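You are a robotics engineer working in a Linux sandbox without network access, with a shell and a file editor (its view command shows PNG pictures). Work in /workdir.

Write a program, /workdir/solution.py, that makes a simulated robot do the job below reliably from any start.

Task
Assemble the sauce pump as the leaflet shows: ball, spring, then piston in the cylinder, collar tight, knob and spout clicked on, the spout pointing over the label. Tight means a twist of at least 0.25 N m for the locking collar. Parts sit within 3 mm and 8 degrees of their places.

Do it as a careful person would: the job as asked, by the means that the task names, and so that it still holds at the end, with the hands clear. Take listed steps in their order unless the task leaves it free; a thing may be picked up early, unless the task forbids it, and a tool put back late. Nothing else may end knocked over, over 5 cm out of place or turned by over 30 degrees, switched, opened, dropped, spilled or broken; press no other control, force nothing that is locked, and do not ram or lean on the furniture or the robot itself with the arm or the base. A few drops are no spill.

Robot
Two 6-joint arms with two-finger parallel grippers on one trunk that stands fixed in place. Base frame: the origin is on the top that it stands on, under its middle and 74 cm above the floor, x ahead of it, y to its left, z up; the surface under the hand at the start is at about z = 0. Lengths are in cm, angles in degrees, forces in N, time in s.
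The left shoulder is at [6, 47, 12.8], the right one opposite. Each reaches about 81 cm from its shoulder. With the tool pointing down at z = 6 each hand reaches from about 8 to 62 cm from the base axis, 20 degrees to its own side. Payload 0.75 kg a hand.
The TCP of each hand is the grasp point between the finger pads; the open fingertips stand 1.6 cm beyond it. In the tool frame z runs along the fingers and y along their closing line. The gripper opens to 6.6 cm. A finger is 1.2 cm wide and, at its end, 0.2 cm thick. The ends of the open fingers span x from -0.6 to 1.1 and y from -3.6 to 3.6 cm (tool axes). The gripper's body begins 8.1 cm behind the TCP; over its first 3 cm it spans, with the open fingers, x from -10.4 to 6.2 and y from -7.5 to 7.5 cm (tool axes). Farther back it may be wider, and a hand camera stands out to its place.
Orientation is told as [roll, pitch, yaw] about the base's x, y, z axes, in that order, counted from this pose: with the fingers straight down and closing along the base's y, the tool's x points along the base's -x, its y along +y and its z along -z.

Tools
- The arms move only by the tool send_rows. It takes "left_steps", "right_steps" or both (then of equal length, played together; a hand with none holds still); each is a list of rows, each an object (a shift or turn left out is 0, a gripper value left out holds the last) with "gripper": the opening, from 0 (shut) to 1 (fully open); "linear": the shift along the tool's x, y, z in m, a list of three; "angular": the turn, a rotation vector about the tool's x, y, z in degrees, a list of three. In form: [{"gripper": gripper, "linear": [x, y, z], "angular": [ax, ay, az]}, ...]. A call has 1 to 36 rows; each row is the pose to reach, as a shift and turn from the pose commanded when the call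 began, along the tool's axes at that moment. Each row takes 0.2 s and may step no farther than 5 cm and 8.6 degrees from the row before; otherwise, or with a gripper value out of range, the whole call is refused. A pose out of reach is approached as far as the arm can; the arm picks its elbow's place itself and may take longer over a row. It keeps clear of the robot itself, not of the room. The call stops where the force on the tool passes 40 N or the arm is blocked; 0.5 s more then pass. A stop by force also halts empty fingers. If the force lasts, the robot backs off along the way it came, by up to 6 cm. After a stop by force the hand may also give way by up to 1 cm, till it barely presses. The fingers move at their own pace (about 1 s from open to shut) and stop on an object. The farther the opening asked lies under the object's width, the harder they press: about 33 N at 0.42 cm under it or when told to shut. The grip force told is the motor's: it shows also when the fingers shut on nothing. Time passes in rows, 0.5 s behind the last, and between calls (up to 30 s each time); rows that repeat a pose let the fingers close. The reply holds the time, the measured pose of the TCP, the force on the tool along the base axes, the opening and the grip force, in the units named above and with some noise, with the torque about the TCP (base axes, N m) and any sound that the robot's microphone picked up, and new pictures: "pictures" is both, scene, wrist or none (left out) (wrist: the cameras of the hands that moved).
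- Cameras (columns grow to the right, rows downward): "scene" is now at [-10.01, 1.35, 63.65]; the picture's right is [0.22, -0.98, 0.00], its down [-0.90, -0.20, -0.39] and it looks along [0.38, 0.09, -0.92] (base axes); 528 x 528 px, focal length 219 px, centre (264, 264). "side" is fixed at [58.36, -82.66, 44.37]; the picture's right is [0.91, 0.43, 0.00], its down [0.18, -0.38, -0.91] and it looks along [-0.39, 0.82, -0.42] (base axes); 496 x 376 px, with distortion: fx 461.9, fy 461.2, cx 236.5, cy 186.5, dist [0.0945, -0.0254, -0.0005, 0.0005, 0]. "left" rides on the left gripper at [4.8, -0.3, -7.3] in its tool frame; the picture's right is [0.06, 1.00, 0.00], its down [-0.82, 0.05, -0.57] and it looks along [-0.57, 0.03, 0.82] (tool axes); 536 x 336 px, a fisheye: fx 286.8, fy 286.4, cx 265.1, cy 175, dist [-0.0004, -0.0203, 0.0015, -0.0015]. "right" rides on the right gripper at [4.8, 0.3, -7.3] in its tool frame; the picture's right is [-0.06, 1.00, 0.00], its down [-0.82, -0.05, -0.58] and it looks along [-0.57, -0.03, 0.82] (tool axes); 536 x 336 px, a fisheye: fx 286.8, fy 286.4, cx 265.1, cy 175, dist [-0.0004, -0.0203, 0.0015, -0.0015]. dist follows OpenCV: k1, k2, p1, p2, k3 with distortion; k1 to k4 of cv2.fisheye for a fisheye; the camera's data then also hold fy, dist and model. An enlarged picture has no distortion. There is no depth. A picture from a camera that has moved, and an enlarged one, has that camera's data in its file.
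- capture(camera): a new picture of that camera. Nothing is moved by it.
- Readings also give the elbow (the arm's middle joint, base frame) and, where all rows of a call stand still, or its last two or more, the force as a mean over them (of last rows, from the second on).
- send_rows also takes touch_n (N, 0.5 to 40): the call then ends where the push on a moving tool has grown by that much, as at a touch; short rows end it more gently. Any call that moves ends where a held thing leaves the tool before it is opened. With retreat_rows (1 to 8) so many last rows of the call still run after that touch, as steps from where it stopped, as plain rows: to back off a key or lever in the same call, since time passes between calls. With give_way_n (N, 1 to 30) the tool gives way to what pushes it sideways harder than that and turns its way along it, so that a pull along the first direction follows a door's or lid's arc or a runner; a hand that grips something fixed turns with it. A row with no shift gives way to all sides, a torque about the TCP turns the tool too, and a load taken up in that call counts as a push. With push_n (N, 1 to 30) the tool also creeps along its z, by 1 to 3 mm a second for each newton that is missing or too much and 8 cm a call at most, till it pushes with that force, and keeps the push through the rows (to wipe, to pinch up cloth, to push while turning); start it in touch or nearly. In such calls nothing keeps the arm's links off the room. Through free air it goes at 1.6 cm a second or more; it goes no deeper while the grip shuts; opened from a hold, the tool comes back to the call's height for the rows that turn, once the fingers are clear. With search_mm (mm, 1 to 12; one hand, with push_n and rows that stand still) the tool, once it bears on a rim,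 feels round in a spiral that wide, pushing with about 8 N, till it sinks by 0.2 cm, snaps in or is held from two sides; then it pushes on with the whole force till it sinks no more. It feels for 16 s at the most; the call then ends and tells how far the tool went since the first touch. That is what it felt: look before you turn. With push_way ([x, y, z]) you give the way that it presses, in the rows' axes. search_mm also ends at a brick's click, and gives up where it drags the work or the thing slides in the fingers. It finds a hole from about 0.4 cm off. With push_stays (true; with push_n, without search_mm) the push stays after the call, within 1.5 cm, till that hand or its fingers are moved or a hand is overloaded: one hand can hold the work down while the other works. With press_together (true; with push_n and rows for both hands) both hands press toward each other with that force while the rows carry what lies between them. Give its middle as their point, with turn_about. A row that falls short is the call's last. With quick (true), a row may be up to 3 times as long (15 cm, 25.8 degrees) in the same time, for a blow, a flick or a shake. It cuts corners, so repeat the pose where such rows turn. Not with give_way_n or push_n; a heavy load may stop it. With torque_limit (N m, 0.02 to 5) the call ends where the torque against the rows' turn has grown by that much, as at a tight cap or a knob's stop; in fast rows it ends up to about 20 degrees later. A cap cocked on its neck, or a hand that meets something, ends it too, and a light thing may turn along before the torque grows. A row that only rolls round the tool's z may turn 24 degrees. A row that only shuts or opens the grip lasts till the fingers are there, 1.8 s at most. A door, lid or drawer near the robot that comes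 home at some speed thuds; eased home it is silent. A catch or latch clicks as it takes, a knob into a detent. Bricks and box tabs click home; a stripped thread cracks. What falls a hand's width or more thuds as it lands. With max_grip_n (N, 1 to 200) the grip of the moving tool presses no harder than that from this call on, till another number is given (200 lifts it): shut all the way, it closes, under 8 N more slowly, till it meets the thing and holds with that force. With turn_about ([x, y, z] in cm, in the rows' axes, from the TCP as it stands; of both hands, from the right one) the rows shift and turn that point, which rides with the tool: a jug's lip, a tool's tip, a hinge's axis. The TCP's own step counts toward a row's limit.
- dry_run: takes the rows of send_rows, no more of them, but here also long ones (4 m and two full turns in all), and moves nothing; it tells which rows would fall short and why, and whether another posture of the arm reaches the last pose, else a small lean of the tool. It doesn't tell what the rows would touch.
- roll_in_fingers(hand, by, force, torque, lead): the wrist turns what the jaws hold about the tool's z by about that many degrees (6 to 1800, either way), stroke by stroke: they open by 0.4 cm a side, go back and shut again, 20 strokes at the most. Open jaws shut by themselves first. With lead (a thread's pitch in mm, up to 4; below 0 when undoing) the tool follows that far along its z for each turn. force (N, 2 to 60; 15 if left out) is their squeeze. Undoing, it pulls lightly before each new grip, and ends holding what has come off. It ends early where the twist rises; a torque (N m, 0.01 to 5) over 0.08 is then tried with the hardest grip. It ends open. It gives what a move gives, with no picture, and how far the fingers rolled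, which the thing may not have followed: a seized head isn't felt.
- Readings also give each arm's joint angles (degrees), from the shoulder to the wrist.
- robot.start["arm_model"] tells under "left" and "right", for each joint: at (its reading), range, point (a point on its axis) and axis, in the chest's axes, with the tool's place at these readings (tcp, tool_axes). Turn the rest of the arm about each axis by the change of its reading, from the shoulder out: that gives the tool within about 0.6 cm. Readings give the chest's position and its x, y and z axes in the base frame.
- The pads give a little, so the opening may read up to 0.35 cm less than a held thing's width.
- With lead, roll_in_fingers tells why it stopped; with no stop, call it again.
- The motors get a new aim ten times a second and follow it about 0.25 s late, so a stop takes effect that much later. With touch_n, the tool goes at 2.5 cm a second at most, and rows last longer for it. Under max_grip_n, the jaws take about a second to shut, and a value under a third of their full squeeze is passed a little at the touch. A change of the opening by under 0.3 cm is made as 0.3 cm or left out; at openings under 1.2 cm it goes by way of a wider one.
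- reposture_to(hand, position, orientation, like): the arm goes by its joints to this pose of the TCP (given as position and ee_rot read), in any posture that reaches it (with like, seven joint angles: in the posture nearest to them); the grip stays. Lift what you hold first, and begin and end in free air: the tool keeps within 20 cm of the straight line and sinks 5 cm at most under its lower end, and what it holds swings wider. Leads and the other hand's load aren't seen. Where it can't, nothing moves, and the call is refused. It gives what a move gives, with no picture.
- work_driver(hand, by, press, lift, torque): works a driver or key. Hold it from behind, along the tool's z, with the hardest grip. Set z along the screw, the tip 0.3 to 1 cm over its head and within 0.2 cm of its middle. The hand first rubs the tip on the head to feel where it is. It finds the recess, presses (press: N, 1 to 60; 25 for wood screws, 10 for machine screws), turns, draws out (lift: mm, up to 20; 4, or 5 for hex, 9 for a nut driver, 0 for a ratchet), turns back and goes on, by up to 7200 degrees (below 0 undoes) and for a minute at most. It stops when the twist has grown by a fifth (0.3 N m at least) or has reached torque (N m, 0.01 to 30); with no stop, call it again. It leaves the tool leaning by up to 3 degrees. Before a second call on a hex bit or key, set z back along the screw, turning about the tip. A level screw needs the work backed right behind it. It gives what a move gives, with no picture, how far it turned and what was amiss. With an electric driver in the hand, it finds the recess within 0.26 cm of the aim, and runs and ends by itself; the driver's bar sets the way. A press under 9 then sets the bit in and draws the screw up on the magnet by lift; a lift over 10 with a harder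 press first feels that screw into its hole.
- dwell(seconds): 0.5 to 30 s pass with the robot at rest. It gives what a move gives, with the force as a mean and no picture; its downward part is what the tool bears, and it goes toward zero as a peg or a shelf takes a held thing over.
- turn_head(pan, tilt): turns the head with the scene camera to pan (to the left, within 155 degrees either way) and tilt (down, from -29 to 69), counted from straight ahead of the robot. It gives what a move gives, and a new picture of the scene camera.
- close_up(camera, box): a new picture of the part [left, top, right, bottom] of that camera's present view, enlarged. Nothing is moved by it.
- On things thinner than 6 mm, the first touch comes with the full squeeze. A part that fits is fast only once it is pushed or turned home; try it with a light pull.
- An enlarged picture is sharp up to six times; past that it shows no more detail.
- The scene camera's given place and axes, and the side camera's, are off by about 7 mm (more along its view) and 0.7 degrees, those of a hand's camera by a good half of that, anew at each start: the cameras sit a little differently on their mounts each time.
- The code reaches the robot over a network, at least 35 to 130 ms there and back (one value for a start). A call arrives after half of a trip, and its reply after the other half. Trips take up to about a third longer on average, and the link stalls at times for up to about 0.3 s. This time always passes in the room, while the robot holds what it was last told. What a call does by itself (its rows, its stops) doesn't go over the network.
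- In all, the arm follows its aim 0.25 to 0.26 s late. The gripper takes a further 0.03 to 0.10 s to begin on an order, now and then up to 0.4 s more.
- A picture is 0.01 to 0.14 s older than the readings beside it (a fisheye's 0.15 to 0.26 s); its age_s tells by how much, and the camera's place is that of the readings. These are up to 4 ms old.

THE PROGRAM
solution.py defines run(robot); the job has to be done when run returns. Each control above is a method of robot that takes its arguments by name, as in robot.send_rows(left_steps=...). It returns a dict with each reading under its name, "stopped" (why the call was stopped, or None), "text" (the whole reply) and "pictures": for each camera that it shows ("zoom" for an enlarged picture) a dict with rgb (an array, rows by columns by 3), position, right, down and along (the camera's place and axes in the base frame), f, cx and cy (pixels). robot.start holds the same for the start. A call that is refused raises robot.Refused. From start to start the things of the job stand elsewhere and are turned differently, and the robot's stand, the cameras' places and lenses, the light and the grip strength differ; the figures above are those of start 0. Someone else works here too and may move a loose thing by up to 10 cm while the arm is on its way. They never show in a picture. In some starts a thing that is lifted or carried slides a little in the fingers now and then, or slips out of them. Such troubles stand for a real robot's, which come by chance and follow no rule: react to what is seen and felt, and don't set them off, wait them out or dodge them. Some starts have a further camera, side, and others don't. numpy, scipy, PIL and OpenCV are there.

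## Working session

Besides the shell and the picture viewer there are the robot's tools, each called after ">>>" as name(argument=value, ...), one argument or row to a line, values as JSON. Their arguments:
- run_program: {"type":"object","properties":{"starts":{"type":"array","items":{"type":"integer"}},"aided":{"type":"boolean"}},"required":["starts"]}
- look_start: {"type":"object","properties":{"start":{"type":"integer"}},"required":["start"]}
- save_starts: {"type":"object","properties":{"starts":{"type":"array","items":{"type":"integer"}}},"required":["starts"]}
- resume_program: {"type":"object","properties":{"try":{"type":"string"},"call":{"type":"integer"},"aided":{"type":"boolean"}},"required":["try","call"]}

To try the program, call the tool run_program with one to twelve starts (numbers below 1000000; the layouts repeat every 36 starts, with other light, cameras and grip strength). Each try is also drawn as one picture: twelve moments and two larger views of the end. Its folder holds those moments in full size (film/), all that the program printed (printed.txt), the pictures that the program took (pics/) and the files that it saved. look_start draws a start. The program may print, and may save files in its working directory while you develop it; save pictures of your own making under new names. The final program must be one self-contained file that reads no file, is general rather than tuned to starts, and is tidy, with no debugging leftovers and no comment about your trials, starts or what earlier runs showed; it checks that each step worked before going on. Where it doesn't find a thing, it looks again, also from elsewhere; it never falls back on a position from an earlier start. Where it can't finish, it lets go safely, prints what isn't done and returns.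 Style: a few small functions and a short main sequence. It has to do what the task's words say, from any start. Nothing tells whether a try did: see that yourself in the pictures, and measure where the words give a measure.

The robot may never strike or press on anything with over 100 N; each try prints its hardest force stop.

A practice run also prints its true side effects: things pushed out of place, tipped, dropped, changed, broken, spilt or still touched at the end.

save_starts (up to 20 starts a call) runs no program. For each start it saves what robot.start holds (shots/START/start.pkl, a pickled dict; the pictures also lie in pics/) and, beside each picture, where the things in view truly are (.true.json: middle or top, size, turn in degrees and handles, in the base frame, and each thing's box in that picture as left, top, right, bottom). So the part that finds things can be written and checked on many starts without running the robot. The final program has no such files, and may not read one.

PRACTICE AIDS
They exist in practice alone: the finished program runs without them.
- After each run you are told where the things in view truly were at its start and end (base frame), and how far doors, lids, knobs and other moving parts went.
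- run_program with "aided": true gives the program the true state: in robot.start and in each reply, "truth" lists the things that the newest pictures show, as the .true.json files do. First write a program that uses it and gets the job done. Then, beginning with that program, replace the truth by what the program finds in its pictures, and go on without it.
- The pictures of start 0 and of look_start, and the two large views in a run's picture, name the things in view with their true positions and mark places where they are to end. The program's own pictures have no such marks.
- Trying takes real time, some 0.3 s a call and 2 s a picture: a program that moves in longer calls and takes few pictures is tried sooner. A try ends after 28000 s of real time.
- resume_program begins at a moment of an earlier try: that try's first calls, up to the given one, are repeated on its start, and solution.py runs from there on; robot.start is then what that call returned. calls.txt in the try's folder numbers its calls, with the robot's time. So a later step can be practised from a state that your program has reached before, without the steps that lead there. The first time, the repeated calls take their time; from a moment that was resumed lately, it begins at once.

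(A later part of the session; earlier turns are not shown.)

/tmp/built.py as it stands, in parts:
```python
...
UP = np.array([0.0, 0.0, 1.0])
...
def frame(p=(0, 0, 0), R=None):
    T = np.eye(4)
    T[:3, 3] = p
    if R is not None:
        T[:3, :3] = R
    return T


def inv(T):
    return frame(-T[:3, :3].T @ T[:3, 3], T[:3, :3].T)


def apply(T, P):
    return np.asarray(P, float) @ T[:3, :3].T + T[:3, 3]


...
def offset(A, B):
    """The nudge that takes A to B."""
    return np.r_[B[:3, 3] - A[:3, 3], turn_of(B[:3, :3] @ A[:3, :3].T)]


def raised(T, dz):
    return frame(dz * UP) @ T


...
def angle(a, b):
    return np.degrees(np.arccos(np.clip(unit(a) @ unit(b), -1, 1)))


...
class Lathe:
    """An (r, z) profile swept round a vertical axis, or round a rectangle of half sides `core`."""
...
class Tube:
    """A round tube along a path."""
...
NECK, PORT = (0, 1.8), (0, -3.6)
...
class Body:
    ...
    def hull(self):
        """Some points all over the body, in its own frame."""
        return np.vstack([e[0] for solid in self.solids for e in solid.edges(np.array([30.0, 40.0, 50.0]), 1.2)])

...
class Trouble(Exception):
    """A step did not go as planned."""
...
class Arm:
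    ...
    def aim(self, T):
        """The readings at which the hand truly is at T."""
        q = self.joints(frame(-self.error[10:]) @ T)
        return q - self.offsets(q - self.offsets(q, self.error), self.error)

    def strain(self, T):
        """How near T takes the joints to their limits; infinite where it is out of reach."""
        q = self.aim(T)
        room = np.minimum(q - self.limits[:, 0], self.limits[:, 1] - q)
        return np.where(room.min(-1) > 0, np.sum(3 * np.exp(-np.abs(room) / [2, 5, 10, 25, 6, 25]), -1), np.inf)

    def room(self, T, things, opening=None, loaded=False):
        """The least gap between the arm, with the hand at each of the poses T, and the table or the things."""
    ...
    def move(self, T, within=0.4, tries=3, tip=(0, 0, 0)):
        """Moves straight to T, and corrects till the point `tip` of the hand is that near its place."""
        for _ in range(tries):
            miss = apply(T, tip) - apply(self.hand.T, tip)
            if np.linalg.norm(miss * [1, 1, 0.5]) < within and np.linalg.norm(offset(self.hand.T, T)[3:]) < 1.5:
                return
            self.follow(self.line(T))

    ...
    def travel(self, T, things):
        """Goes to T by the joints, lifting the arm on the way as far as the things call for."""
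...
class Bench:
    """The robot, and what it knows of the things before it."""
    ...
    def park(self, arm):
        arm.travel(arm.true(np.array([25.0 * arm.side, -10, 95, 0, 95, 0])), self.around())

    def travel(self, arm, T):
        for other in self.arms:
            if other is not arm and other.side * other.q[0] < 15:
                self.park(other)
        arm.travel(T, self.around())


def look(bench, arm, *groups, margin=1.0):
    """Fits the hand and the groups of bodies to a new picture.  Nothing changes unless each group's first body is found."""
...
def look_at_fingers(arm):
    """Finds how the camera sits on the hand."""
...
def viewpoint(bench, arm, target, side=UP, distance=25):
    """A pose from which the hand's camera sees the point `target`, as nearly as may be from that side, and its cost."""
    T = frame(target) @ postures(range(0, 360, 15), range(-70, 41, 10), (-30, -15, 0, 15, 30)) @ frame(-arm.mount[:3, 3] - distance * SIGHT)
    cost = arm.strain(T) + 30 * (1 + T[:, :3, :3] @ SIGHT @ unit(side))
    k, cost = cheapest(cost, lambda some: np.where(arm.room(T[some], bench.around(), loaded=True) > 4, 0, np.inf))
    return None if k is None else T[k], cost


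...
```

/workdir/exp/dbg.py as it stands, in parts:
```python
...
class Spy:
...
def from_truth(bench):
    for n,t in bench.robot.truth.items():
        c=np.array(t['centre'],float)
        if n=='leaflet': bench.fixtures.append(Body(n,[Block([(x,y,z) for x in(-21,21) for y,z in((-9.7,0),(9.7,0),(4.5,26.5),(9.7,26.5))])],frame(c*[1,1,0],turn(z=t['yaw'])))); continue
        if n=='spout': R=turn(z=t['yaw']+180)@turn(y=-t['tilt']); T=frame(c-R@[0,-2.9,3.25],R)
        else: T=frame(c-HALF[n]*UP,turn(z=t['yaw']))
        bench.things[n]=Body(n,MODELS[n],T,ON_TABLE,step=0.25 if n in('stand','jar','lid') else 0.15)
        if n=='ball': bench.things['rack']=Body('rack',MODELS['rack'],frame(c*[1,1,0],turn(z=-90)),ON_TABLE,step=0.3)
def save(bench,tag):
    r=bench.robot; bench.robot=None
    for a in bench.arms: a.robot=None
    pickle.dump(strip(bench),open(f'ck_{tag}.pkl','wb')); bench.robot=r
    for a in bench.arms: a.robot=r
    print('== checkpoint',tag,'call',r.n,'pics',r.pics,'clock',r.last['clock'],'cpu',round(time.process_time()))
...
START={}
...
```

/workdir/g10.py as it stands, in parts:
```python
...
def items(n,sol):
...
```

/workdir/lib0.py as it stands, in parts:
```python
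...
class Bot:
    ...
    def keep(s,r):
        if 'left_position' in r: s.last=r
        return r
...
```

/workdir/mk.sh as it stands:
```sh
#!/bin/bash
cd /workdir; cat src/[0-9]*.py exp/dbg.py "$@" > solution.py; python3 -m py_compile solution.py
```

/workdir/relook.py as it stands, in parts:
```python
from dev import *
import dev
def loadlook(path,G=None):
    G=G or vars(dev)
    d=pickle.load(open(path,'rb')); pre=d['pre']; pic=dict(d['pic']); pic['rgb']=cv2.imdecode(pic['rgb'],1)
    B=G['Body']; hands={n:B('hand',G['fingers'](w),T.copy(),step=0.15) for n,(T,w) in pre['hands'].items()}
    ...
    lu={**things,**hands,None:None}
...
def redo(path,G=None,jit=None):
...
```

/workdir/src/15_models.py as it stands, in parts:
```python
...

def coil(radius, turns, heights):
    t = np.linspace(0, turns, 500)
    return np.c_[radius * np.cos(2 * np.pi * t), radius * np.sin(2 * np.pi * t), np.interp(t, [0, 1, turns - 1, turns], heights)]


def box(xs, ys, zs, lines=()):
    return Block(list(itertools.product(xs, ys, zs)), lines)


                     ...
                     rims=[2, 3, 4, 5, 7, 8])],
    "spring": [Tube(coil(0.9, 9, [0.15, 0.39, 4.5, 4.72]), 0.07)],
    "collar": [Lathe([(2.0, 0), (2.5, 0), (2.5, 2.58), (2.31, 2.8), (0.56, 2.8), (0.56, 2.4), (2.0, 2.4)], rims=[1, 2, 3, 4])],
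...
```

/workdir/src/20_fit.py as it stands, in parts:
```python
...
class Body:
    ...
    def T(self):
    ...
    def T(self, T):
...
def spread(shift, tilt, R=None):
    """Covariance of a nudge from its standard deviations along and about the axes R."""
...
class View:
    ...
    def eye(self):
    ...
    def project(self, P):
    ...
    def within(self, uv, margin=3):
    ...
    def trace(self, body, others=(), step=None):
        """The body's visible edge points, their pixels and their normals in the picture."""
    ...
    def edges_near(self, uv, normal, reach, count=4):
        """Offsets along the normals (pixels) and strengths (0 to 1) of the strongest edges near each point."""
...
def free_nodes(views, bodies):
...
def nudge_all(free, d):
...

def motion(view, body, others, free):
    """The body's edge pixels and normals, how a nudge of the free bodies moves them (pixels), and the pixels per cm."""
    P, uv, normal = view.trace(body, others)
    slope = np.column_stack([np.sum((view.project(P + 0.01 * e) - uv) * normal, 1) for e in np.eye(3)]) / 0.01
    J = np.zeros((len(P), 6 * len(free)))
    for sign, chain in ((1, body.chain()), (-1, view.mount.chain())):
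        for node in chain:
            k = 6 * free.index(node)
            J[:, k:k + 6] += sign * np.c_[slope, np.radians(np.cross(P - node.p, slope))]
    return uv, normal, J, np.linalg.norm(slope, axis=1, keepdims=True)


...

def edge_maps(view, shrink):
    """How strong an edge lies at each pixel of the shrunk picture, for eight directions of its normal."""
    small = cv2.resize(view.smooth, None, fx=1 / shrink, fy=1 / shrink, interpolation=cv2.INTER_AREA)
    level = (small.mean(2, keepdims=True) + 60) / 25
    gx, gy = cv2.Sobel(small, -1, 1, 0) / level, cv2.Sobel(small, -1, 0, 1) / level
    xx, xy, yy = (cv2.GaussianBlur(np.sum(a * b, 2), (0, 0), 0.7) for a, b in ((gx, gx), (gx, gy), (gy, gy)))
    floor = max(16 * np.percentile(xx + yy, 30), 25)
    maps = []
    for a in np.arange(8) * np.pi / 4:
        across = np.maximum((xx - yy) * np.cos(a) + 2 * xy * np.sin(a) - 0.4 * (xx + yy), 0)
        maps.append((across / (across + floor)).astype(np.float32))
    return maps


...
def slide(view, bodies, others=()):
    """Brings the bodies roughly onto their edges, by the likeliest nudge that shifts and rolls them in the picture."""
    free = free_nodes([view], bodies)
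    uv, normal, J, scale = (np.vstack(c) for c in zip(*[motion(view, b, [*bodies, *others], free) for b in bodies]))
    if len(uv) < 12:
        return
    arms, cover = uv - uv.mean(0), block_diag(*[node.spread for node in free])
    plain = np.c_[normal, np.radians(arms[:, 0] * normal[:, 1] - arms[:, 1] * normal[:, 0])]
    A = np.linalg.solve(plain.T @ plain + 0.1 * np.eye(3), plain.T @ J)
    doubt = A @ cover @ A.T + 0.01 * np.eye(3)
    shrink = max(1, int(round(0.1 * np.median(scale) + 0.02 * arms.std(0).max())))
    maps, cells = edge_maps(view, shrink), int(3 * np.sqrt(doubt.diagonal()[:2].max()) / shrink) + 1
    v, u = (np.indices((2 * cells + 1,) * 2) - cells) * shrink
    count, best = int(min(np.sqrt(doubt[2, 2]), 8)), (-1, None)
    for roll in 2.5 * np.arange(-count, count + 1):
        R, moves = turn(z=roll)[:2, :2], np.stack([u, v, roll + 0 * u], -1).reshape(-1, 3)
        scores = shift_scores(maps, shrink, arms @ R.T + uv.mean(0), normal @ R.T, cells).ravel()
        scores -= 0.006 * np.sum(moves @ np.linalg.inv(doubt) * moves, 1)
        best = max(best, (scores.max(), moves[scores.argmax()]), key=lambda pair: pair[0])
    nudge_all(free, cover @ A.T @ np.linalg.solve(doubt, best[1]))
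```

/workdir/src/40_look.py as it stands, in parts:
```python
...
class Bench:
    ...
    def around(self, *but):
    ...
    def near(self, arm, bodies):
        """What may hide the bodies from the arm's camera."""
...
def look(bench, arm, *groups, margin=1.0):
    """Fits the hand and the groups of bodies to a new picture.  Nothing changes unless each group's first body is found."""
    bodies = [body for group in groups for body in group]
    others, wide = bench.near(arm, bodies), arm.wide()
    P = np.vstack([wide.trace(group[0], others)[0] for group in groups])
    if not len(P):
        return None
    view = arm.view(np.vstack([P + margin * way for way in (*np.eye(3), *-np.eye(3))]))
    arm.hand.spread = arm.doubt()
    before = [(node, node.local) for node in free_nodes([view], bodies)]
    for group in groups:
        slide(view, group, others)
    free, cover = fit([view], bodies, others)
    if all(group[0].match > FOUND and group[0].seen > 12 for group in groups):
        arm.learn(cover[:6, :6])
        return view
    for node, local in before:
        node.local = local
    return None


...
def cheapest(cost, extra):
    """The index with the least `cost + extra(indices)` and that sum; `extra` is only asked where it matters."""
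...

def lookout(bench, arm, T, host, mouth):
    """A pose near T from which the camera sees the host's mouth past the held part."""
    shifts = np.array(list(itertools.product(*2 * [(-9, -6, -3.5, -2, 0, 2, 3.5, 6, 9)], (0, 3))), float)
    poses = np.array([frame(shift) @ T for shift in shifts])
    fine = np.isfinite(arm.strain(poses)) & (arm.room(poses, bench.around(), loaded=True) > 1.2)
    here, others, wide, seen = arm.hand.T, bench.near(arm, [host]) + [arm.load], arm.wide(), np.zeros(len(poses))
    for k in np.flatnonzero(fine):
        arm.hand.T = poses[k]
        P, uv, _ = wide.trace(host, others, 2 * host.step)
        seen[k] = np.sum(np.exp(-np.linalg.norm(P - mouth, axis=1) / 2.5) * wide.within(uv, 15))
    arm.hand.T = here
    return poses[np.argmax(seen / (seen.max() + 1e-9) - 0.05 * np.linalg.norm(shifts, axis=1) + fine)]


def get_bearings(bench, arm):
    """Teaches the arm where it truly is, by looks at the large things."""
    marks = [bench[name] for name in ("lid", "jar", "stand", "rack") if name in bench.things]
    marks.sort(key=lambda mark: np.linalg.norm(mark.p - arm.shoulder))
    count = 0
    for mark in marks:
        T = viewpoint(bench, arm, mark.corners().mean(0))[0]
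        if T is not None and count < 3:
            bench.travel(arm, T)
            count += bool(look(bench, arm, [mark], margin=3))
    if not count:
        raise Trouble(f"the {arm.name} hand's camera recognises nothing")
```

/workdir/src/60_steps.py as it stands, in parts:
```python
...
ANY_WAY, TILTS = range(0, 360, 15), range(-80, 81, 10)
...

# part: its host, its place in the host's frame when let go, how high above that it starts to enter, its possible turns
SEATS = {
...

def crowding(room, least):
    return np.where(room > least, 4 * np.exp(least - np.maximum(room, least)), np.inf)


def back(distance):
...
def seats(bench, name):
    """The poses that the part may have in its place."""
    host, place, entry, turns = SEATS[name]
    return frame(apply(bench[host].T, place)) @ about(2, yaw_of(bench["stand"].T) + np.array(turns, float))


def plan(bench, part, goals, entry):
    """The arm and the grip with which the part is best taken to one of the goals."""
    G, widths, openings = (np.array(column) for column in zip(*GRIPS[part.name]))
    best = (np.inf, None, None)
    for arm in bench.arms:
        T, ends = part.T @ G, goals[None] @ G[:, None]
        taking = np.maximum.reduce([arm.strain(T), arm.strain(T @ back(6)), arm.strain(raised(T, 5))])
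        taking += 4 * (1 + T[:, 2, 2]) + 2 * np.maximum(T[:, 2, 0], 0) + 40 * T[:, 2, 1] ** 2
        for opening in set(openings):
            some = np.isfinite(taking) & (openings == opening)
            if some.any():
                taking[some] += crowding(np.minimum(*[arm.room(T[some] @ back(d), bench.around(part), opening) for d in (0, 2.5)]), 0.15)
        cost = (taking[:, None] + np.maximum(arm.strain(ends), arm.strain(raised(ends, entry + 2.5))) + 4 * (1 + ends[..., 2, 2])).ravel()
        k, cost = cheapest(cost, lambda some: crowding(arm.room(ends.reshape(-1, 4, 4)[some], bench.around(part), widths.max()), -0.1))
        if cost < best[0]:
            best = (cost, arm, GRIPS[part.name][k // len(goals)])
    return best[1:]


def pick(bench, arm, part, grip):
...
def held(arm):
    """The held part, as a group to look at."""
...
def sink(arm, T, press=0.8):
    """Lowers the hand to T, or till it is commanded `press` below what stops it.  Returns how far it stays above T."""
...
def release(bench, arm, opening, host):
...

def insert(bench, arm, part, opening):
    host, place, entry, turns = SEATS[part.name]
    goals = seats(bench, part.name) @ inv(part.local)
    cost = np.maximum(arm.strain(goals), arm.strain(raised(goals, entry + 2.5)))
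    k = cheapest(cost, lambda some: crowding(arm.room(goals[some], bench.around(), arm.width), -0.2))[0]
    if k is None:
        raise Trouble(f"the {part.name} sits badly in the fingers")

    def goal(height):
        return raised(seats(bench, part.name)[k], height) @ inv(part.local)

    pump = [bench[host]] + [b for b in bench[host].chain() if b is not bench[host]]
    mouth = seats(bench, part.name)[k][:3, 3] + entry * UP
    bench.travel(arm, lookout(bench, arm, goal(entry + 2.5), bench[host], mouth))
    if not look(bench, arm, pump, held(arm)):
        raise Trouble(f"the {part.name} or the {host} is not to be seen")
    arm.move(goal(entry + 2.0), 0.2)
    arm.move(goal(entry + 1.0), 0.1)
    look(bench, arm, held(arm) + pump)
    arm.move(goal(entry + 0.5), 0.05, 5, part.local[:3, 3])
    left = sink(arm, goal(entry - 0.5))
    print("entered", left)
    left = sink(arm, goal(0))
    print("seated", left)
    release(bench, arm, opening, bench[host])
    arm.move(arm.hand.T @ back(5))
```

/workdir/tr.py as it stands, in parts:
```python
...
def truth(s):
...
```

View /workdir/v.png

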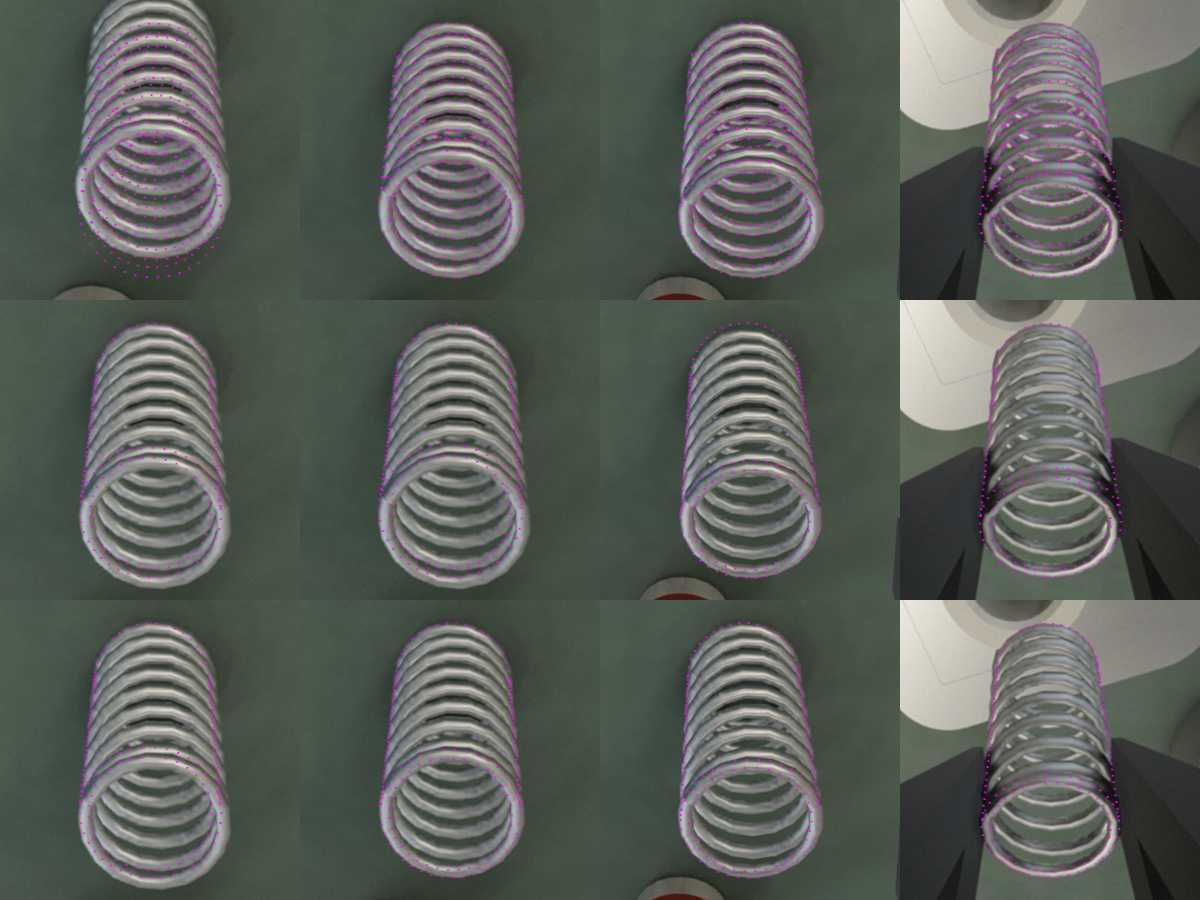

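```bash
cd /workdir; python3 - <<'EOF'
p='/workdir/src/15_models.py'; s=open(p).read()
a=s.index('def coil('); b=s.index('def box(')
s=s[:a]+s[b:]
s=s.replace('[Tube(coil(0.9, 9, [0.15, 0.39, 4.5, 4.72]), 0.07)]','[Lathe([(0.83, 0.15), (0.96, 0.15), (0.96, 4.65), (0.83, 4.65)], rims=[1, 2, 3])]')
open(p,'w').write(s)
p='/workdir/src/20_fit.py'; s=open(p).read()
a=s.index('def motion('); b=s.index('def edge_maps(')
s=s[:a]+'''def motion(view, body, others, free, step=None):
    """The body's edge pixels and normals, the pixels per cm, and how these pixels move with a nudge of the
    free bodies and with a slight distortion of the model."""
    P, uv, normal = view.trace(body, others, step)
    slope = np.column_stack([np.sum((view.project(P + 0.01 * e) - uv) * normal, 1) for e in np.eye(3)]) / 0.01
    J = np.zeros((len(P), 6 * len(free)))
    for sign, chain in ((1, body.chain()), (-1, view.mount.chain())):
        for node in chain:
            k = 6 * free.index(node)
            J[:, k:k + 6] += sign * np.c_[slope, np.radians(np.cross(P - node.p, slope))]
    corners = body.corners()
    out = 2 * (P - corners.mean(0)) / np.ptp(corners, axis=0)
    return uv, normal, np.linalg.norm(slope, axis=1, keepdims=True), J, (slope[:, :, None] * out[:, None]).reshape(-1, 9)


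def linearise(views, bodies, others, free, reach):
    """For all edge points: how they move with the free bodies and with distortions, and where edges lie near them (cm)."""
    found = []
    for view, (owner, body) in itertools.product(views, enumerate(bodies)):
        uv, normal, scale, J, warp = motion(view, body, [*bodies, *others], free)
        if len(uv) > 3:
            place, strength = view.edges_near(uv, normal, int(np.clip(reach * np.median(scale), 3, 40)), 5)
            warp = np.kron(np.eye(len(bodies))[owner], warp)
            found.append((J / scale, warp / scale, place / scale, strength, np.hypot(0.45 / scale[:, 0], 0.015), np.full(len(uv), owner)))
    return [np.concatenate(column) for column in zip(*found)]


def fit(views, bodies, others=(), reach=0.6):
    """Moves the bodies, and the mounts of the cameras, till the models' edges lie on those in the pictures.

    Sets each body's `match` (the share of its visible edges that was found) and `seen` (their number), and
    returns the covariance of the free bodies' nudges.
    """
    free = free_nodes(views, bodies)
    prior = block_diag(*[np.linalg.inv(node.spread) for node in free])
    moved, rng = np.zeros(len(prior)), np.random.default_rng(0)
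    cover = np.linalg.inv(prior)
    for body in bodies:
        body.match, body.seen = 0.0, 0
    for width, starts, haze in ((reach, 48, 0.3), (0.3, 96, 0.13), (0.25, 96, 0.13), (0.12, 1, 0.15)):
        terms = linearise(views, bodies, others, free, width)
        if not terms:
            break
        J, warp, place, strength, noise, owner = terms
        if starts == 1:
            J, moved = np.hstack([J, warp]), np.r_[moved, np.zeros(warp.shape[1])]
            prior = block_diag(prior, np.eye(warp.shape[1]) / 0.025 ** 2)
        wide = np.linalg.inv(prior + J.T @ J / len(J) * len(prior) / (0.5 * width) ** 2)
        d = rng.standard_normal((starts, len(prior))) @ np.linalg.cholesky(wide).T
        d[0] = 0
        for blur in width * haze * np.array([1, 0.7, 0.45, 0.25, 0.1, 0, 0]):
            sigma = np.hypot(noise, blur)
            miss = place - (d @ J.T)[:, :, None]
            like = strength * np.exp(-0.5 * (miss / (1.5 * sigma[:, None])) ** 2)
            weight = like / (like.sum(2, keepdims=True) + 0.15) / (8 * sigma[:, None] ** 2)
            H = (J.T * weight.sum(2)[:, None]) @ J + prior
            d += np.linalg.solve(H, ((weight * miss).sum(2) @ J - (d + moved) @ prior)[..., None])[..., 0]
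        best = np.argmax(like.max(2).sum(1) / 4 - 0.5 * np.sum((d + moved) @ prior * (d + moved), 1))
        nudge_all(free, d[best])
        moved, cover = moved + d[best], np.linalg.inv(H[best])
        for k, body in enumerate(bodies):
            body.seen = int(np.sum(owner == k))
            body.match = float(like[best].max(1)[owner == k].sum() / max(body.seen, 1))
    return cover


'''+s[b:]
s=s.replace("uv, normal, J, scale = (np.vstack(c)","uv, normal, scale, J, _ = (np.vstack(c)")
open(p,'w').write(s)
p='/workdir/src/40_look.py'; s=open(p).read()
s=s.replace("free, cover = fit([view], bodies, others)","cover = fit([view], bodies, others)")
a=s.index('def lookout('); b=s.index('def get_bearings(')
s=s[:a]+'''def lookout(bench, arm, T, hosts, ring):
    """A pose near T from which the camera, looking past the held part, best tells where the points `ring` of the hosts are."""
    shifts = np.array(list(itertools.product(*2 * [(-12, -8, -4.5, -2, 0, 2, 4.5, 8, 12)], (0, 3, 7))), float)
    poses = np.array([frame(shift) @ T for shift in shifts])
    fine = np.isfinite(arm.strain(poses)) & (arm.room(poses, bench.around(), loaded=True) > 1.2)
    cost = np.where(fine, 0.006 * np.linalg.norm(shifts, axis=1), np.inf)
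    here, others, wide = arm.hand.T, bench.near(arm, hosts) + [arm.load], arm.wide()
    arm.hand.spread = spread(0.4, 1.0)
    free = free_nodes([wide], hosts)

    def doubt(k):
        arm.hand.T = poses[k]
        information = np.linalg.inv(arm.hand.spread)
        for host in hosts:
            uv, _, scale, J, _ = motion(wide, host, others, free, 0.5)
            J = (J[:, :6] / scale)[wide.within(uv, 12)]
            information = information + J.T @ J / 0.25 ** 2
        moves = np.array([np.r_[way, np.radians(np.cross(p - arm.hand.p, way))] for p in ring for way in np.diag([1, 1, 0.4])])
        return np.sqrt(np.sum(moves @ np.linalg.inv(information) * moves) / len(ring))

    k = cheapest(cost, lambda some: np.array([doubt(k) if fine[k] else 0 for k in some]))[0]
    arm.hand.T = here
    return T if k is None else poses[k]


'''+s[b:]
open(p,'w').write(s)
EOF
cat > t1.py <<'EOF'
from relook import *
rng=np.random.default_rng(0)
for k in (6,7,11,12,16,17,21,22,26,27,28):
    p=f'runs/017_start7/look{k:03d}.pkl'
    v,g,b,o,d=loadlook(p); h0=v.mount.T.copy(); b0=b[0].T.copy()
    for gg in g: slide(v,gg,o)
    c=fit([v],b,o); print(k,b[0].name,offset(h0,v.mount.T),offset(b0,b[0].T)[:3],round(b[0].match,2),np.sqrt(np.diag(d['doubt'])),np.sqrt(np.diag(c))[:6])
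EOF
python3 t1.py
```

```text
6 jar [ 0.03 -0.14 -0.16 -0.45  0.3  -0.05] [-0.16  0.05  0.  ] 0.73 [0.26 0.27 0.21 0.6  0.57 0.79] [0.23 0.23 0.08 0.33 0.3  0.67]
7 jar [ 0.01 -0.02 -0.03 -0.06  0.05  0.03] [-0.02  0.    0.01] 0.8 [0.24 0.23 0.09 0.31 0.28 0.66] [0.18 0.17 0.06 0.26 0.22 0.59]
11 lid [-0.05 -0.14 -0.03 -0.72  0.14  0.23] [-0.13 -0.22  0.  ] 0.76 [0.37 0.35 0.24 0.82 0.8  1.01] [0.26 0.27 0.06 0.43 0.38 0.81]
12 lid [ 0.07 -0.    0.05  0.04 -0.08 -0.11] [-0.07  0.04 -0.02] 0.78 [0.27 0.28 0.07 0.37 0.33 0.83] [0.18 0.18 0.04 0.28 0.25 0.72]
16 cylinder [-0.19 -0.01  0.01 -0.29  0.8  -0.09] [-0.31 -0.32 -0.  ] 0.81 [0.29 0.31 0.23 0.78 0.71 0.8 ] [0.21 0.22 0.09 0.3  0.3  0.8 ]
17 cylinder [-0.02  0.04  0.02  0.11  0.01 -0.03] [ 0.04 -0.02 -0.  ] 0.81 [0.2  0.22 0.06 0.25 0.23 0.8 ] [0.15 0.16 0.05 0.19 0.19 0.8 ]
21 ball [ 0.2   0.07  0.14  0.22 -0.31 -0.05] [-0.64 -0.14 -0.01] 0.67 [0.29 0.21 0.15 0.44 0.51 0.75] [0.26 0.19 0.13 0.41 0.49 0.75]
22 ball [-0.07 -0.04  0.08  0.02 -0.05 -0.07] [ 0.07  0.04 -0.01] 0.68 [0.26 0.21 0.1  0.4  0.5  0.77] [0.17 0.16 0.09 0.35 0.45 0.77]
26 spring [0.01 0.1  0.04 0.25 0.1  0.01] [-0.57 -0.58 -0.  ] 0.39 [0.23 0.25 0.2  0.63 0.61 0.8 ] [0.2  0.21 0.13 0.45 0.44 0.79]
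27 spring [ 0.17  0.4   0.14  1.29 -0.46 -0.18] [-0.31 -0.15  0.  ] 0.42 [0.34 0.36 0.31 0.92 0.87 0.97] [0.24 0.25 0.16 0.52 0.5  0.95]
28 spring [-0.02 -0.01  0.02  0.09  0.06 -0.06] [ 0.01  0.03 -0.01] 0.57 [0.22 0.23 0.07 0.27 0.25 0.94] [0.16 0.17 0.06 0.24 0.23 0.91]
```

```bash
cd /workdir; python3 - <<'EOF'
p='/workdir/src/60_steps.py'; s=open(p).read()
a=s.index('# part: its host'); b=s.index('def crowding(')
s=s[:a]+'''# part: its host, its place in the host's frame, how high above that it starts to enter and is let go, its possible turns
SEATS = {
    "jar": ("stand", (0, 0, 1.45), 7.05, 0.3, (0, 180)),
    "lid": ("jar", (0, 0, 8.0), 0.6, 0, (0,)),
    "cylinder": ("lid", (*NECK, -6.52), 9.6, 0.2, ANY_WAY),
    "ball": ("cylinder", (0, 0, 0.4), 10.45, 10.25, ANY_WAY),
    "spring": ("cylinder", (0, 0, 2.0), 8.8, 5.7, ANY_WAY),
    "piston": ("cylinder", (0, 0, 6.7), 4.1, 0, ANY_WAY),
    "collar": ("cylinder", (0, 0, 8.4), 6.1, 0.5, ANY_WAY),
    "knob": ("piston", (0, 0, 6.8), 1.0, 0, ANY_WAY),
}


'''+s[b:]
s=s.replace('''    host, place, entry, turns = SEATS[name]
    return frame''','''    host, place, *_, turns = SEATS[name]
    return frame''')
s=s.replace('def plan(bench, part, goals, entry):','def plan(bench, part, goals, rise):').replace('raised(ends, entry + 2.5)','raised(ends, rise + 2.5)')
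a=s.index('def insert(')
s=s[:a]+'''def lineage(body):
    return [] if body is None else [body] + lineage(body.parent)


def insert(bench, arm, part, host=None):
    """Lowers the held part into its place.  Returns how far it stays above the height at which it is to be let go."""
    name, _, entry, low, _ = SEATS[part.name]
    hosts = lineage(bench[host or name])
    goals = raised(seats(bench, part.name), low) @ inv(part.local)
    cost = np.maximum(arm.strain(goals), arm.strain(raised(goals, entry - low + 2.5)))
    k = cheapest(cost, lambda some: crowding(arm.room(goals[some], bench.around(), arm.width), -0.8))[0]
    if k is None:
        raise Trouble(f"the {part.name} sits badly in the fingers")

    def goal(height):
        return raised(seats(bench, part.name)[k], height) @ inv(part.local)

    ring = part.hull()
    ring = apply(raised(seats(bench, part.name)[k], entry), ring[ring[:, 2] < ring[:, 2].min() + 1])
    bench.travel(arm, lookout(bench, arm, goal(entry + 2.5), hosts[:2], ring))
    if not look(bench, arm, hosts, held(arm)):
        raise Trouble(f"the {part.name} or the {name} is not to be seen")
    arm.move(raised(goal(entry + 2.5), max(arm.hand.p[2] - goal(entry + 2.5)[2, 3], 0) / 2), 0.3)
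    arm.move(goal(entry + 2.0), 0.2)
    sink(arm, goal(entry + 1.0))
    look(bench, arm, held(arm) + hosts)
    while arm.room(goal(low)[None], bench.around())[0] < 0 and low < entry - 0.3:
        low += 0.1
    arm.move(goal(entry + 0.6), 0.08, 3, part.local[:3, 3])
    return sink(arm, goal(low), 0.6)
'''
open(p,'w').write(s)
EOF
cat > exp/common.py <<'EOF'
def refind(bench,n):
    for a in bench.arms: bench.park(a)
    bench.robot.turn_head(pan=0,tilt=60); keep=dict(bench.things); fx=list(bench.fixtures); from_truth(bench); keep[n]=bench[n]; bench.things=keep; bench.fixtures=fx
def tr(bench,*ns): print('   truth',{k:(v['centre'],v['yaw'],v['tilt']) for k,v in bench.robot.truth.items() if k in ns})
def get(bench,n):
    for attempt in range(3):
        part=bench[n]; t0=time.process_time(); _,_,entry,low,_=SEATS[n]
        arm,grip=plan(bench,part,raised(seats(bench,n),low),entry-low); print('==',n,arm.name,'tilt',angle(grip[0][:3,2],-UP),grip[0][2,0].round(2),arm.aim(part.T@grip[0]),time.process_time()-t0)
        try: pick(bench,arm,part,grip); return arm,grip
        except Trouble as e: print(e); refind(bench,n)
def do(bench,n):
    robot=bench.robot; arm,grip=get(bench,n); part=bench[n]; host=bench[SEATS[n][0]]
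    print('width',arm.width,'in hand',offset(part.local,inv(grip[0]))); print('left',insert(bench,arm,part),robot.n)
    release(bench,arm,grip[2],host); arm.move(arm.hand.T@back(5))
    if n in ('ball','spring'):
        part.T=seats(bench,n)[0]; bench.travel(arm,viewpoint(bench,arm,apply(host.T,(0,0,10.8)),UP,14)[0]); look(bench,arm,lineage(host))
    else:
        part.T=raised(part.T,seats(bench,n)[0][2,3]-part.p[2]); part.spread=spread(0.25,2.5); look(bench,arm,lineage(part)); print('   seat',part.local[:3,3]-SEATS[n][1],angle(part.local[:3,2],UP))
    part.spread=spread(0.05,0.4); tr(bench,n,'stand')
    save(bench,n)
def begin(robot):
    robot=Spy(robot); START['s']=robot.start
    bench=Bench(robot)
    for a in bench.arms: look_at_fingers(a); print(a.name,a.lens_shift)
    for a in bench.arms: bench.park(a)
    robot.turn_head(pan=0,tilt=60); from_truth(bench)
    for a in bench.arms: get_bearings(bench,a); print(a.error)
    save(bench,'cal'); return bench
EOF
cat > exp/m1.py <<'EOF'
def run(robot):
    bench=begin(robot)
    for n in ('jar','lid','cylinder','ball','spring','piston'): do(bench,n)
EOF
./mk.sh exp/common.py exp/m1.py
```

```text
(no output)
```

>>> run_program(
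  starts=[7,3,13],
  aided=true,
)

```text
start 7: the program ran to its end; ended at 386 s after 262 calls; force stops 0; side effects: none; picture: runs/019_start7/film.png
truly, at the start (base frame, cm): sauce pump stand middle [20.3, -3.0, 4.3], turned 60.0 degrees; sauce jar middle [43.8, 1.8, 4.3], turned -148.0 degrees; pump lid middle [26.3, 29.4, 1.6], turned -68.0 degrees; pump cylinder middle [14.6, -20.0, 5.4], turned 53.0 degrees; valve ball middle [28.5, -28.0, 2.8], turned -90.0 degrees; pump spring middle [38.3, -16.6, 2.4], turned -155.0 degrees; pump piston middle [41.8, -21.2, 3.9], turned 18.0 degrees; locking collar middle [24.3, 11.0, 1.4], turned -166.0 degrees; plunger knob middle [34.3, 17.0, 1.4], turned -161.0 degrees; pump spout middle [20.5, -31.6, 0.9], turned -20.0 degrees; leaflet middle [58.8, -31.1, 13.3], turned -89.0 degrees
truly, at the end (base frame, cm): sauce pump stand middle [20.3, -3.0, 4.3], turned 60.0 degrees; sauce jar middle [20.4, -3.1, 5.7], turned -119.0 degrees; pump lid middle [20.3, -3.3, 10.9], turned 61.0 degrees; pump cylinder middle [18.7, -2.4, 8.2], turned 41.0 degrees; valve ball middle [18.7, -2.4, 4.0], turned -45.0 degrees; pump spring middle [18.7, -2.3, 7.6], turned 26.0 degrees; pump piston middle [18.6, -2.4, 13.9], turned 121.0 degrees; locking collar middle [24.3, 11.0, 1.4], turned -166.0 degrees; plunger knob middle [34.3, 17.0, 1.4], turned -161.0 degrees; pump spout middle [20.5, -31.6, 0.9], turned -20.0 degrees; tined rotor middle [31.0, 85.5, 6.1], turned -90.0 degrees
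1 -0.06 -0.05 -0.11  0.35  0.05] 0.1s spring:0.39/154[-0.23 -0.24  0.  ] t0/0
 look27 #195 r ok hand[-0.09 -0.04 -0.06 -0.06  0.15  0.02] 0.2s spring:0.37/155[-0.22 -0.26 -0.  ] t0/0
width 1.96 in hand [-0.01 -0.06  0.39  0.17 -0.    0.09]
 look28 #207 r ok hand[ 0.04  0.06  0.03  0.12 -0.24 -0.15] 0.4s cylinder:0.71/156[-0.43 -0.14  0.55] t0/0 lid:0.91/107[-0.39 -0.15  0.7 ] t0/0 jar:0.00/0[-0.2  -0.11  0.01] t0/0 stand:0.00/0[-0.38 -0.03  0.  ] t0/0 spring:0.48/154[-0.48 -0.2   0.68] t2/2
 look29 #213 r ok hand[-0.15  0.03 -0.03 -0.04  0.05  0.05] 0.4s spring:0.47/154[-0.47 -0.12  0.62] t0/1 cylinder:0.69/123[-0.38 -0.15  0.58] t0/0 lid:0.94/32[-0.33 -0.16  0.72] t0/0 jar:0.00/0[-0.14 -0.12  0.03] t0/0 stand:0.00/0[-0.32 -0.04  0.01] t0/0
left 0.14051735867363035 221
 look30 #227 r ok hand[-0.05  0.13 -0.05  0.3   0.   -0.06] 0.3s cylinder:0.72/185[-0.2  -0.24  0.59] t0/0 lid:0.51/9[-0.24 -0.24  0.72] t0/0 jar:0.00/0[-0.15 -0.29  0.03] t1/0 stand:0.00/0[-0.33 -0.19  0.01] t0/0
   truth {'stand': ([20.3, -3.0, 4.3], 60.0, 0), 'spring': ([18.8, -2.4, 7.6], 26.0, 0)}
== checkpoint spring call 227 pics 32 clock 343.3 cpu 18
== piston right tilt 10.000000000649868 -0.17 [36.35 27.88 87.8  -2.72 55.79  1.23] 0.15761923999999894
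 look31 #232 r ok hand[ 0.03 -0.01 -0.31 -0.17 -0.28  0.16] 0.2s piston:0.82/210[-0.05  0.11  0.02] t0/0
 look32 #235 r ok hand[ 0.02  0.03 -0.15  0.06 -0.01 -0.05] 0.2s piston:0.83/213[-0.08  0.11  0.03] t0/0
width 0.87 in hand [-0.04 -0.03  0.09 -0.11  0.05  0.14]
 look33 #246 r ok hand[-0.16 -0.14  0.34  0.12  0.03 -0.14] 0.6s cylinder:0.70/147[-0.26 -0.07  0.48] t1/0 lid:0.92/103[-0.27 -0.03  0.65] t0/0 jar:0.00/0[-0.16 -0.09 -0.02] t1/0 stand:0.00/0[-0.33 -0.01 -0.01] t0/0 piston:0.75/197[-0.24 -0.16  0.78] t1/0
 look34 #250 r ok hand[-0.11 -0.02 -0.13 -0.1  -0.02 -0.03] 0.5s piston:0.74/196[-0.22 -0.14  0.73] t1/1 cylinder:0.69/127[-0.31 -0.09  0.51] t1/0 lid:0.95/83[-0.3  -0.05  0.68] t1/0 jar:0.00/0[-0.19 -0.1   0.01] t1/0 stand:0.00/0[-0.36 -0.01  0.  ] t0/0
left 0.6973924178400175 258
 look35 #262 r ok hand[-0.14 -0.02  0.03 -0.18  0.03  0.01] 0.4s piston:0.57/120[-0.1  -0.27 -0.03] t2/0 cylinder:0.72/163[-0.26 -0.02  0.57] t1/0 lid:0.83/34[-0.22  0.01  0.72] t1/0 jar:0.00/0[-0.21 -0.04  0.03] t1/0 stand:0.00/0[-0.38  0.05  0.01] t0/0
   seat [-0.09 -0.1  -0.09] 1.6251372225914709
   truth {'stand': ([20.3, -3.0, 4.3], 60.0, 0), 'piston': ([18.6, -2.4, 13.9], 121.0, 0)}
== checkpoint piston call 262 pics 37 clock 385.9 cpu 22

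start 3: the program crashed; ended at 325 s after 206 calls; force stops 3, the hardest at 49 N; side effects: none; picture: runs/019_start3/film.png
truly, at the start (base frame, cm): sauce pump stand middle [27.3, -7.3, 4.3], turned -79.0 degrees; sauce jar middle [27.7, 9.1, 4.3], turned 20.0 degrees; pump lid middle [25.7, 29.2, 1.6], turned -3.0 degrees; pump cylinder middle [43.9, -5.5, 5.4], turned -112.0 degrees; valve ball middle [28.5, -28.0, 2.8], turned -90.0 degrees; pump spring middle [42.0, -26.2, 2.4], turned -15.0 degrees; pump piston middle [43.2, -11.3, 3.9], turned 168.0 degrees; locking collar middle [50.1, 7.0, 1.4], turned 6.0 degrees; plunger knob middle [25.3, 48.7, 1.4], turned 87.0 degrees; pump spout middle [39.6, -18.5, 0.9], turned -80.0 degrees; leaflet middle [58.3, -30.7, 13.3], turned -90.0 degrees
truly, at the end (base frame, cm): sauce pump stand middle [27.3, -7.4, 4.3], turned -78.0 degrees; sauce jar middle [27.2, -7.3, 5.7], turned -77.0 degrees; pump lid middle [27.5, -7.1, 11.2], turned -74.0 degrees; pump cylinder middle [27.7, -8.3, 17.0], turned -88.0 degrees; valve ball middle [28.5, -28.0, 2.8], turned -90.0 degrees; pump spring middle [42.0, -26.2, 2.4], turned -15.0 degrees; pump piston middle [43.2, -11.3, 3.9], turned 168.0 degrees; locking collar middle [50.1, 7.0, 1.4], turned 6.0 degrees; plunger knob middle [25.3, 48.7, 1.4], turned 87.0 degrees; pump spout middle [39.6, -18.5, 0.9], turned -80.0 degrees; tined rotor middle [31.0, 85.5, 6.1], turned -90.0 degrees; leaflet middle [58.3, -30.7, 13.3], turned -90.0 degrees
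37.47  13.51 115.69   3.74  54.22  -2.2 ] 0.25617595000000115
   ! 188 send_rows {'stops so far': '2, the hardest at 49 N'}
   ! 189 send_rows {'stops so far': '2, the hardest at 49 N'}
   ! 190 send_rows {'stops so far': '2, the hardest at 49 N'}
   ! 191 send_rows {'stops so far': '2, the hardest at 49 N'}
 look25 #192 r ok hand[-0.02 -0.04  0.01 -0.06  0.12 -0.02] 0.1s ball:0.70/68[ 0.25  0.08 -0.  ] t0/0
   ! 193 send_rows {'stops so far': '2, the hardest at 49 N'}
 look26 #194 r ok hand[ 0.04 -0.03 -0.09 -0.01 -0.    0.01] 0.1s ball:0.73/68[0.23 0.08 0.  ] t0/0
   ! 195 send_rows {'stops so far': '2, the hardest at 49 N'}
   ! 196 send_rows {'stops so far': '2, the hardest at 49 N'}
   ! 197 send_rows {'stops so far': '2, the hardest at 49 N'}
   ! 198 send_rows {'stops so far': '2, the hardest at 49 N'}
   ! 199 send_rows {'stops so far': '2, the hardest at 49 N'}
   ! 200 send_rows {'stops so far': '2, the hardest at 49 N'}
   ! 201 send_rows {'stopped': 'stopped in row 1 (right hand): the force on the tool passed its limit at 45 N (the readings are from after the stop); the commanded pose is now the measured one', 'stops so far': '3, the hardest at 49 N', 'stopped in row 1 (right hand)': 'the force on the tool passed its limit at 45 N (the readings are from after the stop); the commanded pose is now the measured one'}
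the right arm was stopped: stopped in row 1 (right hand): the force on the tool passed its limit at 45 N (the readings are from after the stop); the commanded pose is now the measured one
   ! 202 send_rows {'stops so far': '3, the hardest at 49 N'}
   ! 203 send_rows {'stops so far': '3, the hardest at 49 N'}
   ! 204 send_rows {'stops so far': '3, the hardest at 49 N'}
   ! 205 send_rows {'stops so far': '3, the hardest at 49 N'}
   ! 206 turn_head {'stops so far': '3, the hardest at 49 N'}
Traceback (most recent call last):
  File "solution.py", line 1107, in run
    for n in ('jar','lid','cylinder','ball','spring','piston'): do(bench,n)
                                                                ~~^^^^^^^^^
  File "solution.py", line 1088, in do
    robot=bench.robot; arm,grip=get(bench,n); part=bench[n]; host=bench[SEATS[n][0]]
                       ^^^^^^^^
TypeError: cannot unpack non-iterable NoneType object

start 13: the program crashed; ended at 237 s after 141 calls; force stops 0; side effects: none; picture: runs/019_start13/film.png
truly, at the start (base frame, cm): sauce pump stand middle [14.8, 1.0, 4.3], turned 179.0 degrees; sauce jar middle [14.2, 19.4, 4.3], turned -72.0 degrees; pump lid middle [35.4, 16.9, 1.6], turned -64.0 degrees; pump cylinder middle [41.5, -0.8, 5.4], turned 30.0 degrees; valve ball middle [23.5, -23.0, 2.8], turned -90.0 degrees; pump spring middle [25.4, -5.4, 2.4], turned -15.0 degrees; pump piston middle [32.6, -34.3, 3.9], turned 91.0 degrees; locking collar middle [23.0, 37.2, 1.4], turned -75.0 degrees; plunger knob middle [38.8, 34.2, 1.4], turned 98.0 degrees; pump spout middle [31.6, -25.1, 0.9], turned -27.0 degrees; leaflet middle [52.1, -29.4, 13.3], turned -96.0 degrees
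truly, at the end (base frame, cm): sauce pump stand middle [14.8, 1.0, 4.3], turned 179.0 degrees; sauce jar middle [14.9, 1.0, 5.7], turned -1.0 degrees; pump lid middle [15.0, 0.9, 10.9], turned -180.0 degrees; pump cylinder middle [14.9, -0.9, 8.2], turned -55.0 degrees; valve ball middle [23.5, -23.0, 2.8], turned -90.0 degrees; pump spring middle [25.4, -5.4, 2.4], turned -15.0 degrees; pump piston middle [32.6, -34.3, 3.9], turned 91.0 degrees; locking collar middle [23.0, 37.2, 1.4], turned -75.0 degrees; plunger knob middle [38.8, 34.2, 1.4], turned 98.0 degrees; pump spout middle [31.6, -25.1, 0.9], turned -27.0 degrees; leaflet middle [52.1, -29.4, 13.3], turned -96.0 degrees
/0 jar:0.00/0[-0.22 -0.21  0.11] t1/0 stand:0.59/29[-0.25 -0.23 -0.01] t0/0
   seat [ 0.17 -0.06  0.05] 1.3721785142437326
   truth {'stand': ([14.8, 1.0, 4.3], 179.0, 0), 'lid': ([14.9, 1.0, 10.9], 180.0, 0)}
== checkpoint lid call 107 pics 17 clock 194.9 cpu 8
== cylinder left tilt 30.000000000198483 -0.5 [-55.04  41.24  62.54   5.89  46.73 -14.2 ] 0.15074305
 look16 #111 l ok hand[-0.01  0.02 -0.05  0.14  0.17  0.04] 0.2s cylinder:0.72/311[ 0.26 -0.13 -0.  ] t0/0
 look17 #115 l ok hand[ 0.04 -0.04  0.03 -0.01 -0.02 -0.02] 0.2s cylinder:0.73/335[ 0.27 -0.12 -0.  ] t0/0
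width 3.42 in hand [ 0.07  0.24  0.16 -0.49  0.2  -0.11]
 look18 #125 l ok hand[-0.03 -0.09  0.03  0.24  0.15  0.13] 0.5s lid:0.73/139[-0.07 -0.22  0.25] t0/0 jar:0.00/0[-0.22 -0.15  0.13] t1/0 stand:0.50/83[-0.23 -0.19 -0.01] t0/0 cylinder:0.70/321[-0.12 -0.3  -0.03] t1/2
 look19 #130 l ok hand[ 0.01 -0.19 -0.07 -0.05  0.03 -0.01] 0.4s cylinder:0.71/324[-0.19 -0.39  0.04] t1/1 lid:0.97/40[-0.04 -0.17  0.24] t1/0 jar:0.00/0[-0.19 -0.1   0.13] t1/0 stand:0.00/0[-0.2  -0.15 -0.01] t0/0
left 5.548962604144947 137
 look20 #141 l ok hand[ 0.02 -0.11  0.08  0.06 -0.06 -0.06] 0.4s cylinder:0.68/185[-0.06 -0.21  0.11] t0/0 lid:0.99/44[-0.14 -0.18  0.23] t0/0 jar:0.00/0[-0.2  -0.21  0.12] t1/0 stand:0.00/0[-0.21 -0.25 -0.02] t0/0
   seat [ 0.03 -0.03 -0.17] 0.4870322618814038
   truth {'stand': ([14.8, 1.0, 4.3], 179.0, 0), 'cylinder': ([14.9, -0.9, 8.2], -55.0, 0)}
== checkpoint cylinder call 141 pics 22 clock 236.7 cpu 11
Traceback (most recent call last):
  File "solution.py", line 1107, in run
    for n in ('jar','lid','cylinder','ball','spring','piston'): do(bench,n)
                                                                ~~^^^^^^^^^
  File "solution.py", line 1088, in do
    robot=bench.robot; arm,grip=get(bench,n); part=bench[n]; host=bench[SEATS[n][0]]
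                                ~~~^^^^^^^^^
  File "solution.py", line 1084, in get
    arm,grip=plan(bench,part,raised(seats(bench,n),low),entry-low); print('==',n,arm.name,'tilt',angle(grip[0][:3,2],-UP),grip[0][2,0].round(2),arm.aim(part.T@grip[0]),time.process_time()-t0)
                                                                                 ^^^^^^^^
AttributeError: 'NoneType' object has no attribute 'name'
```

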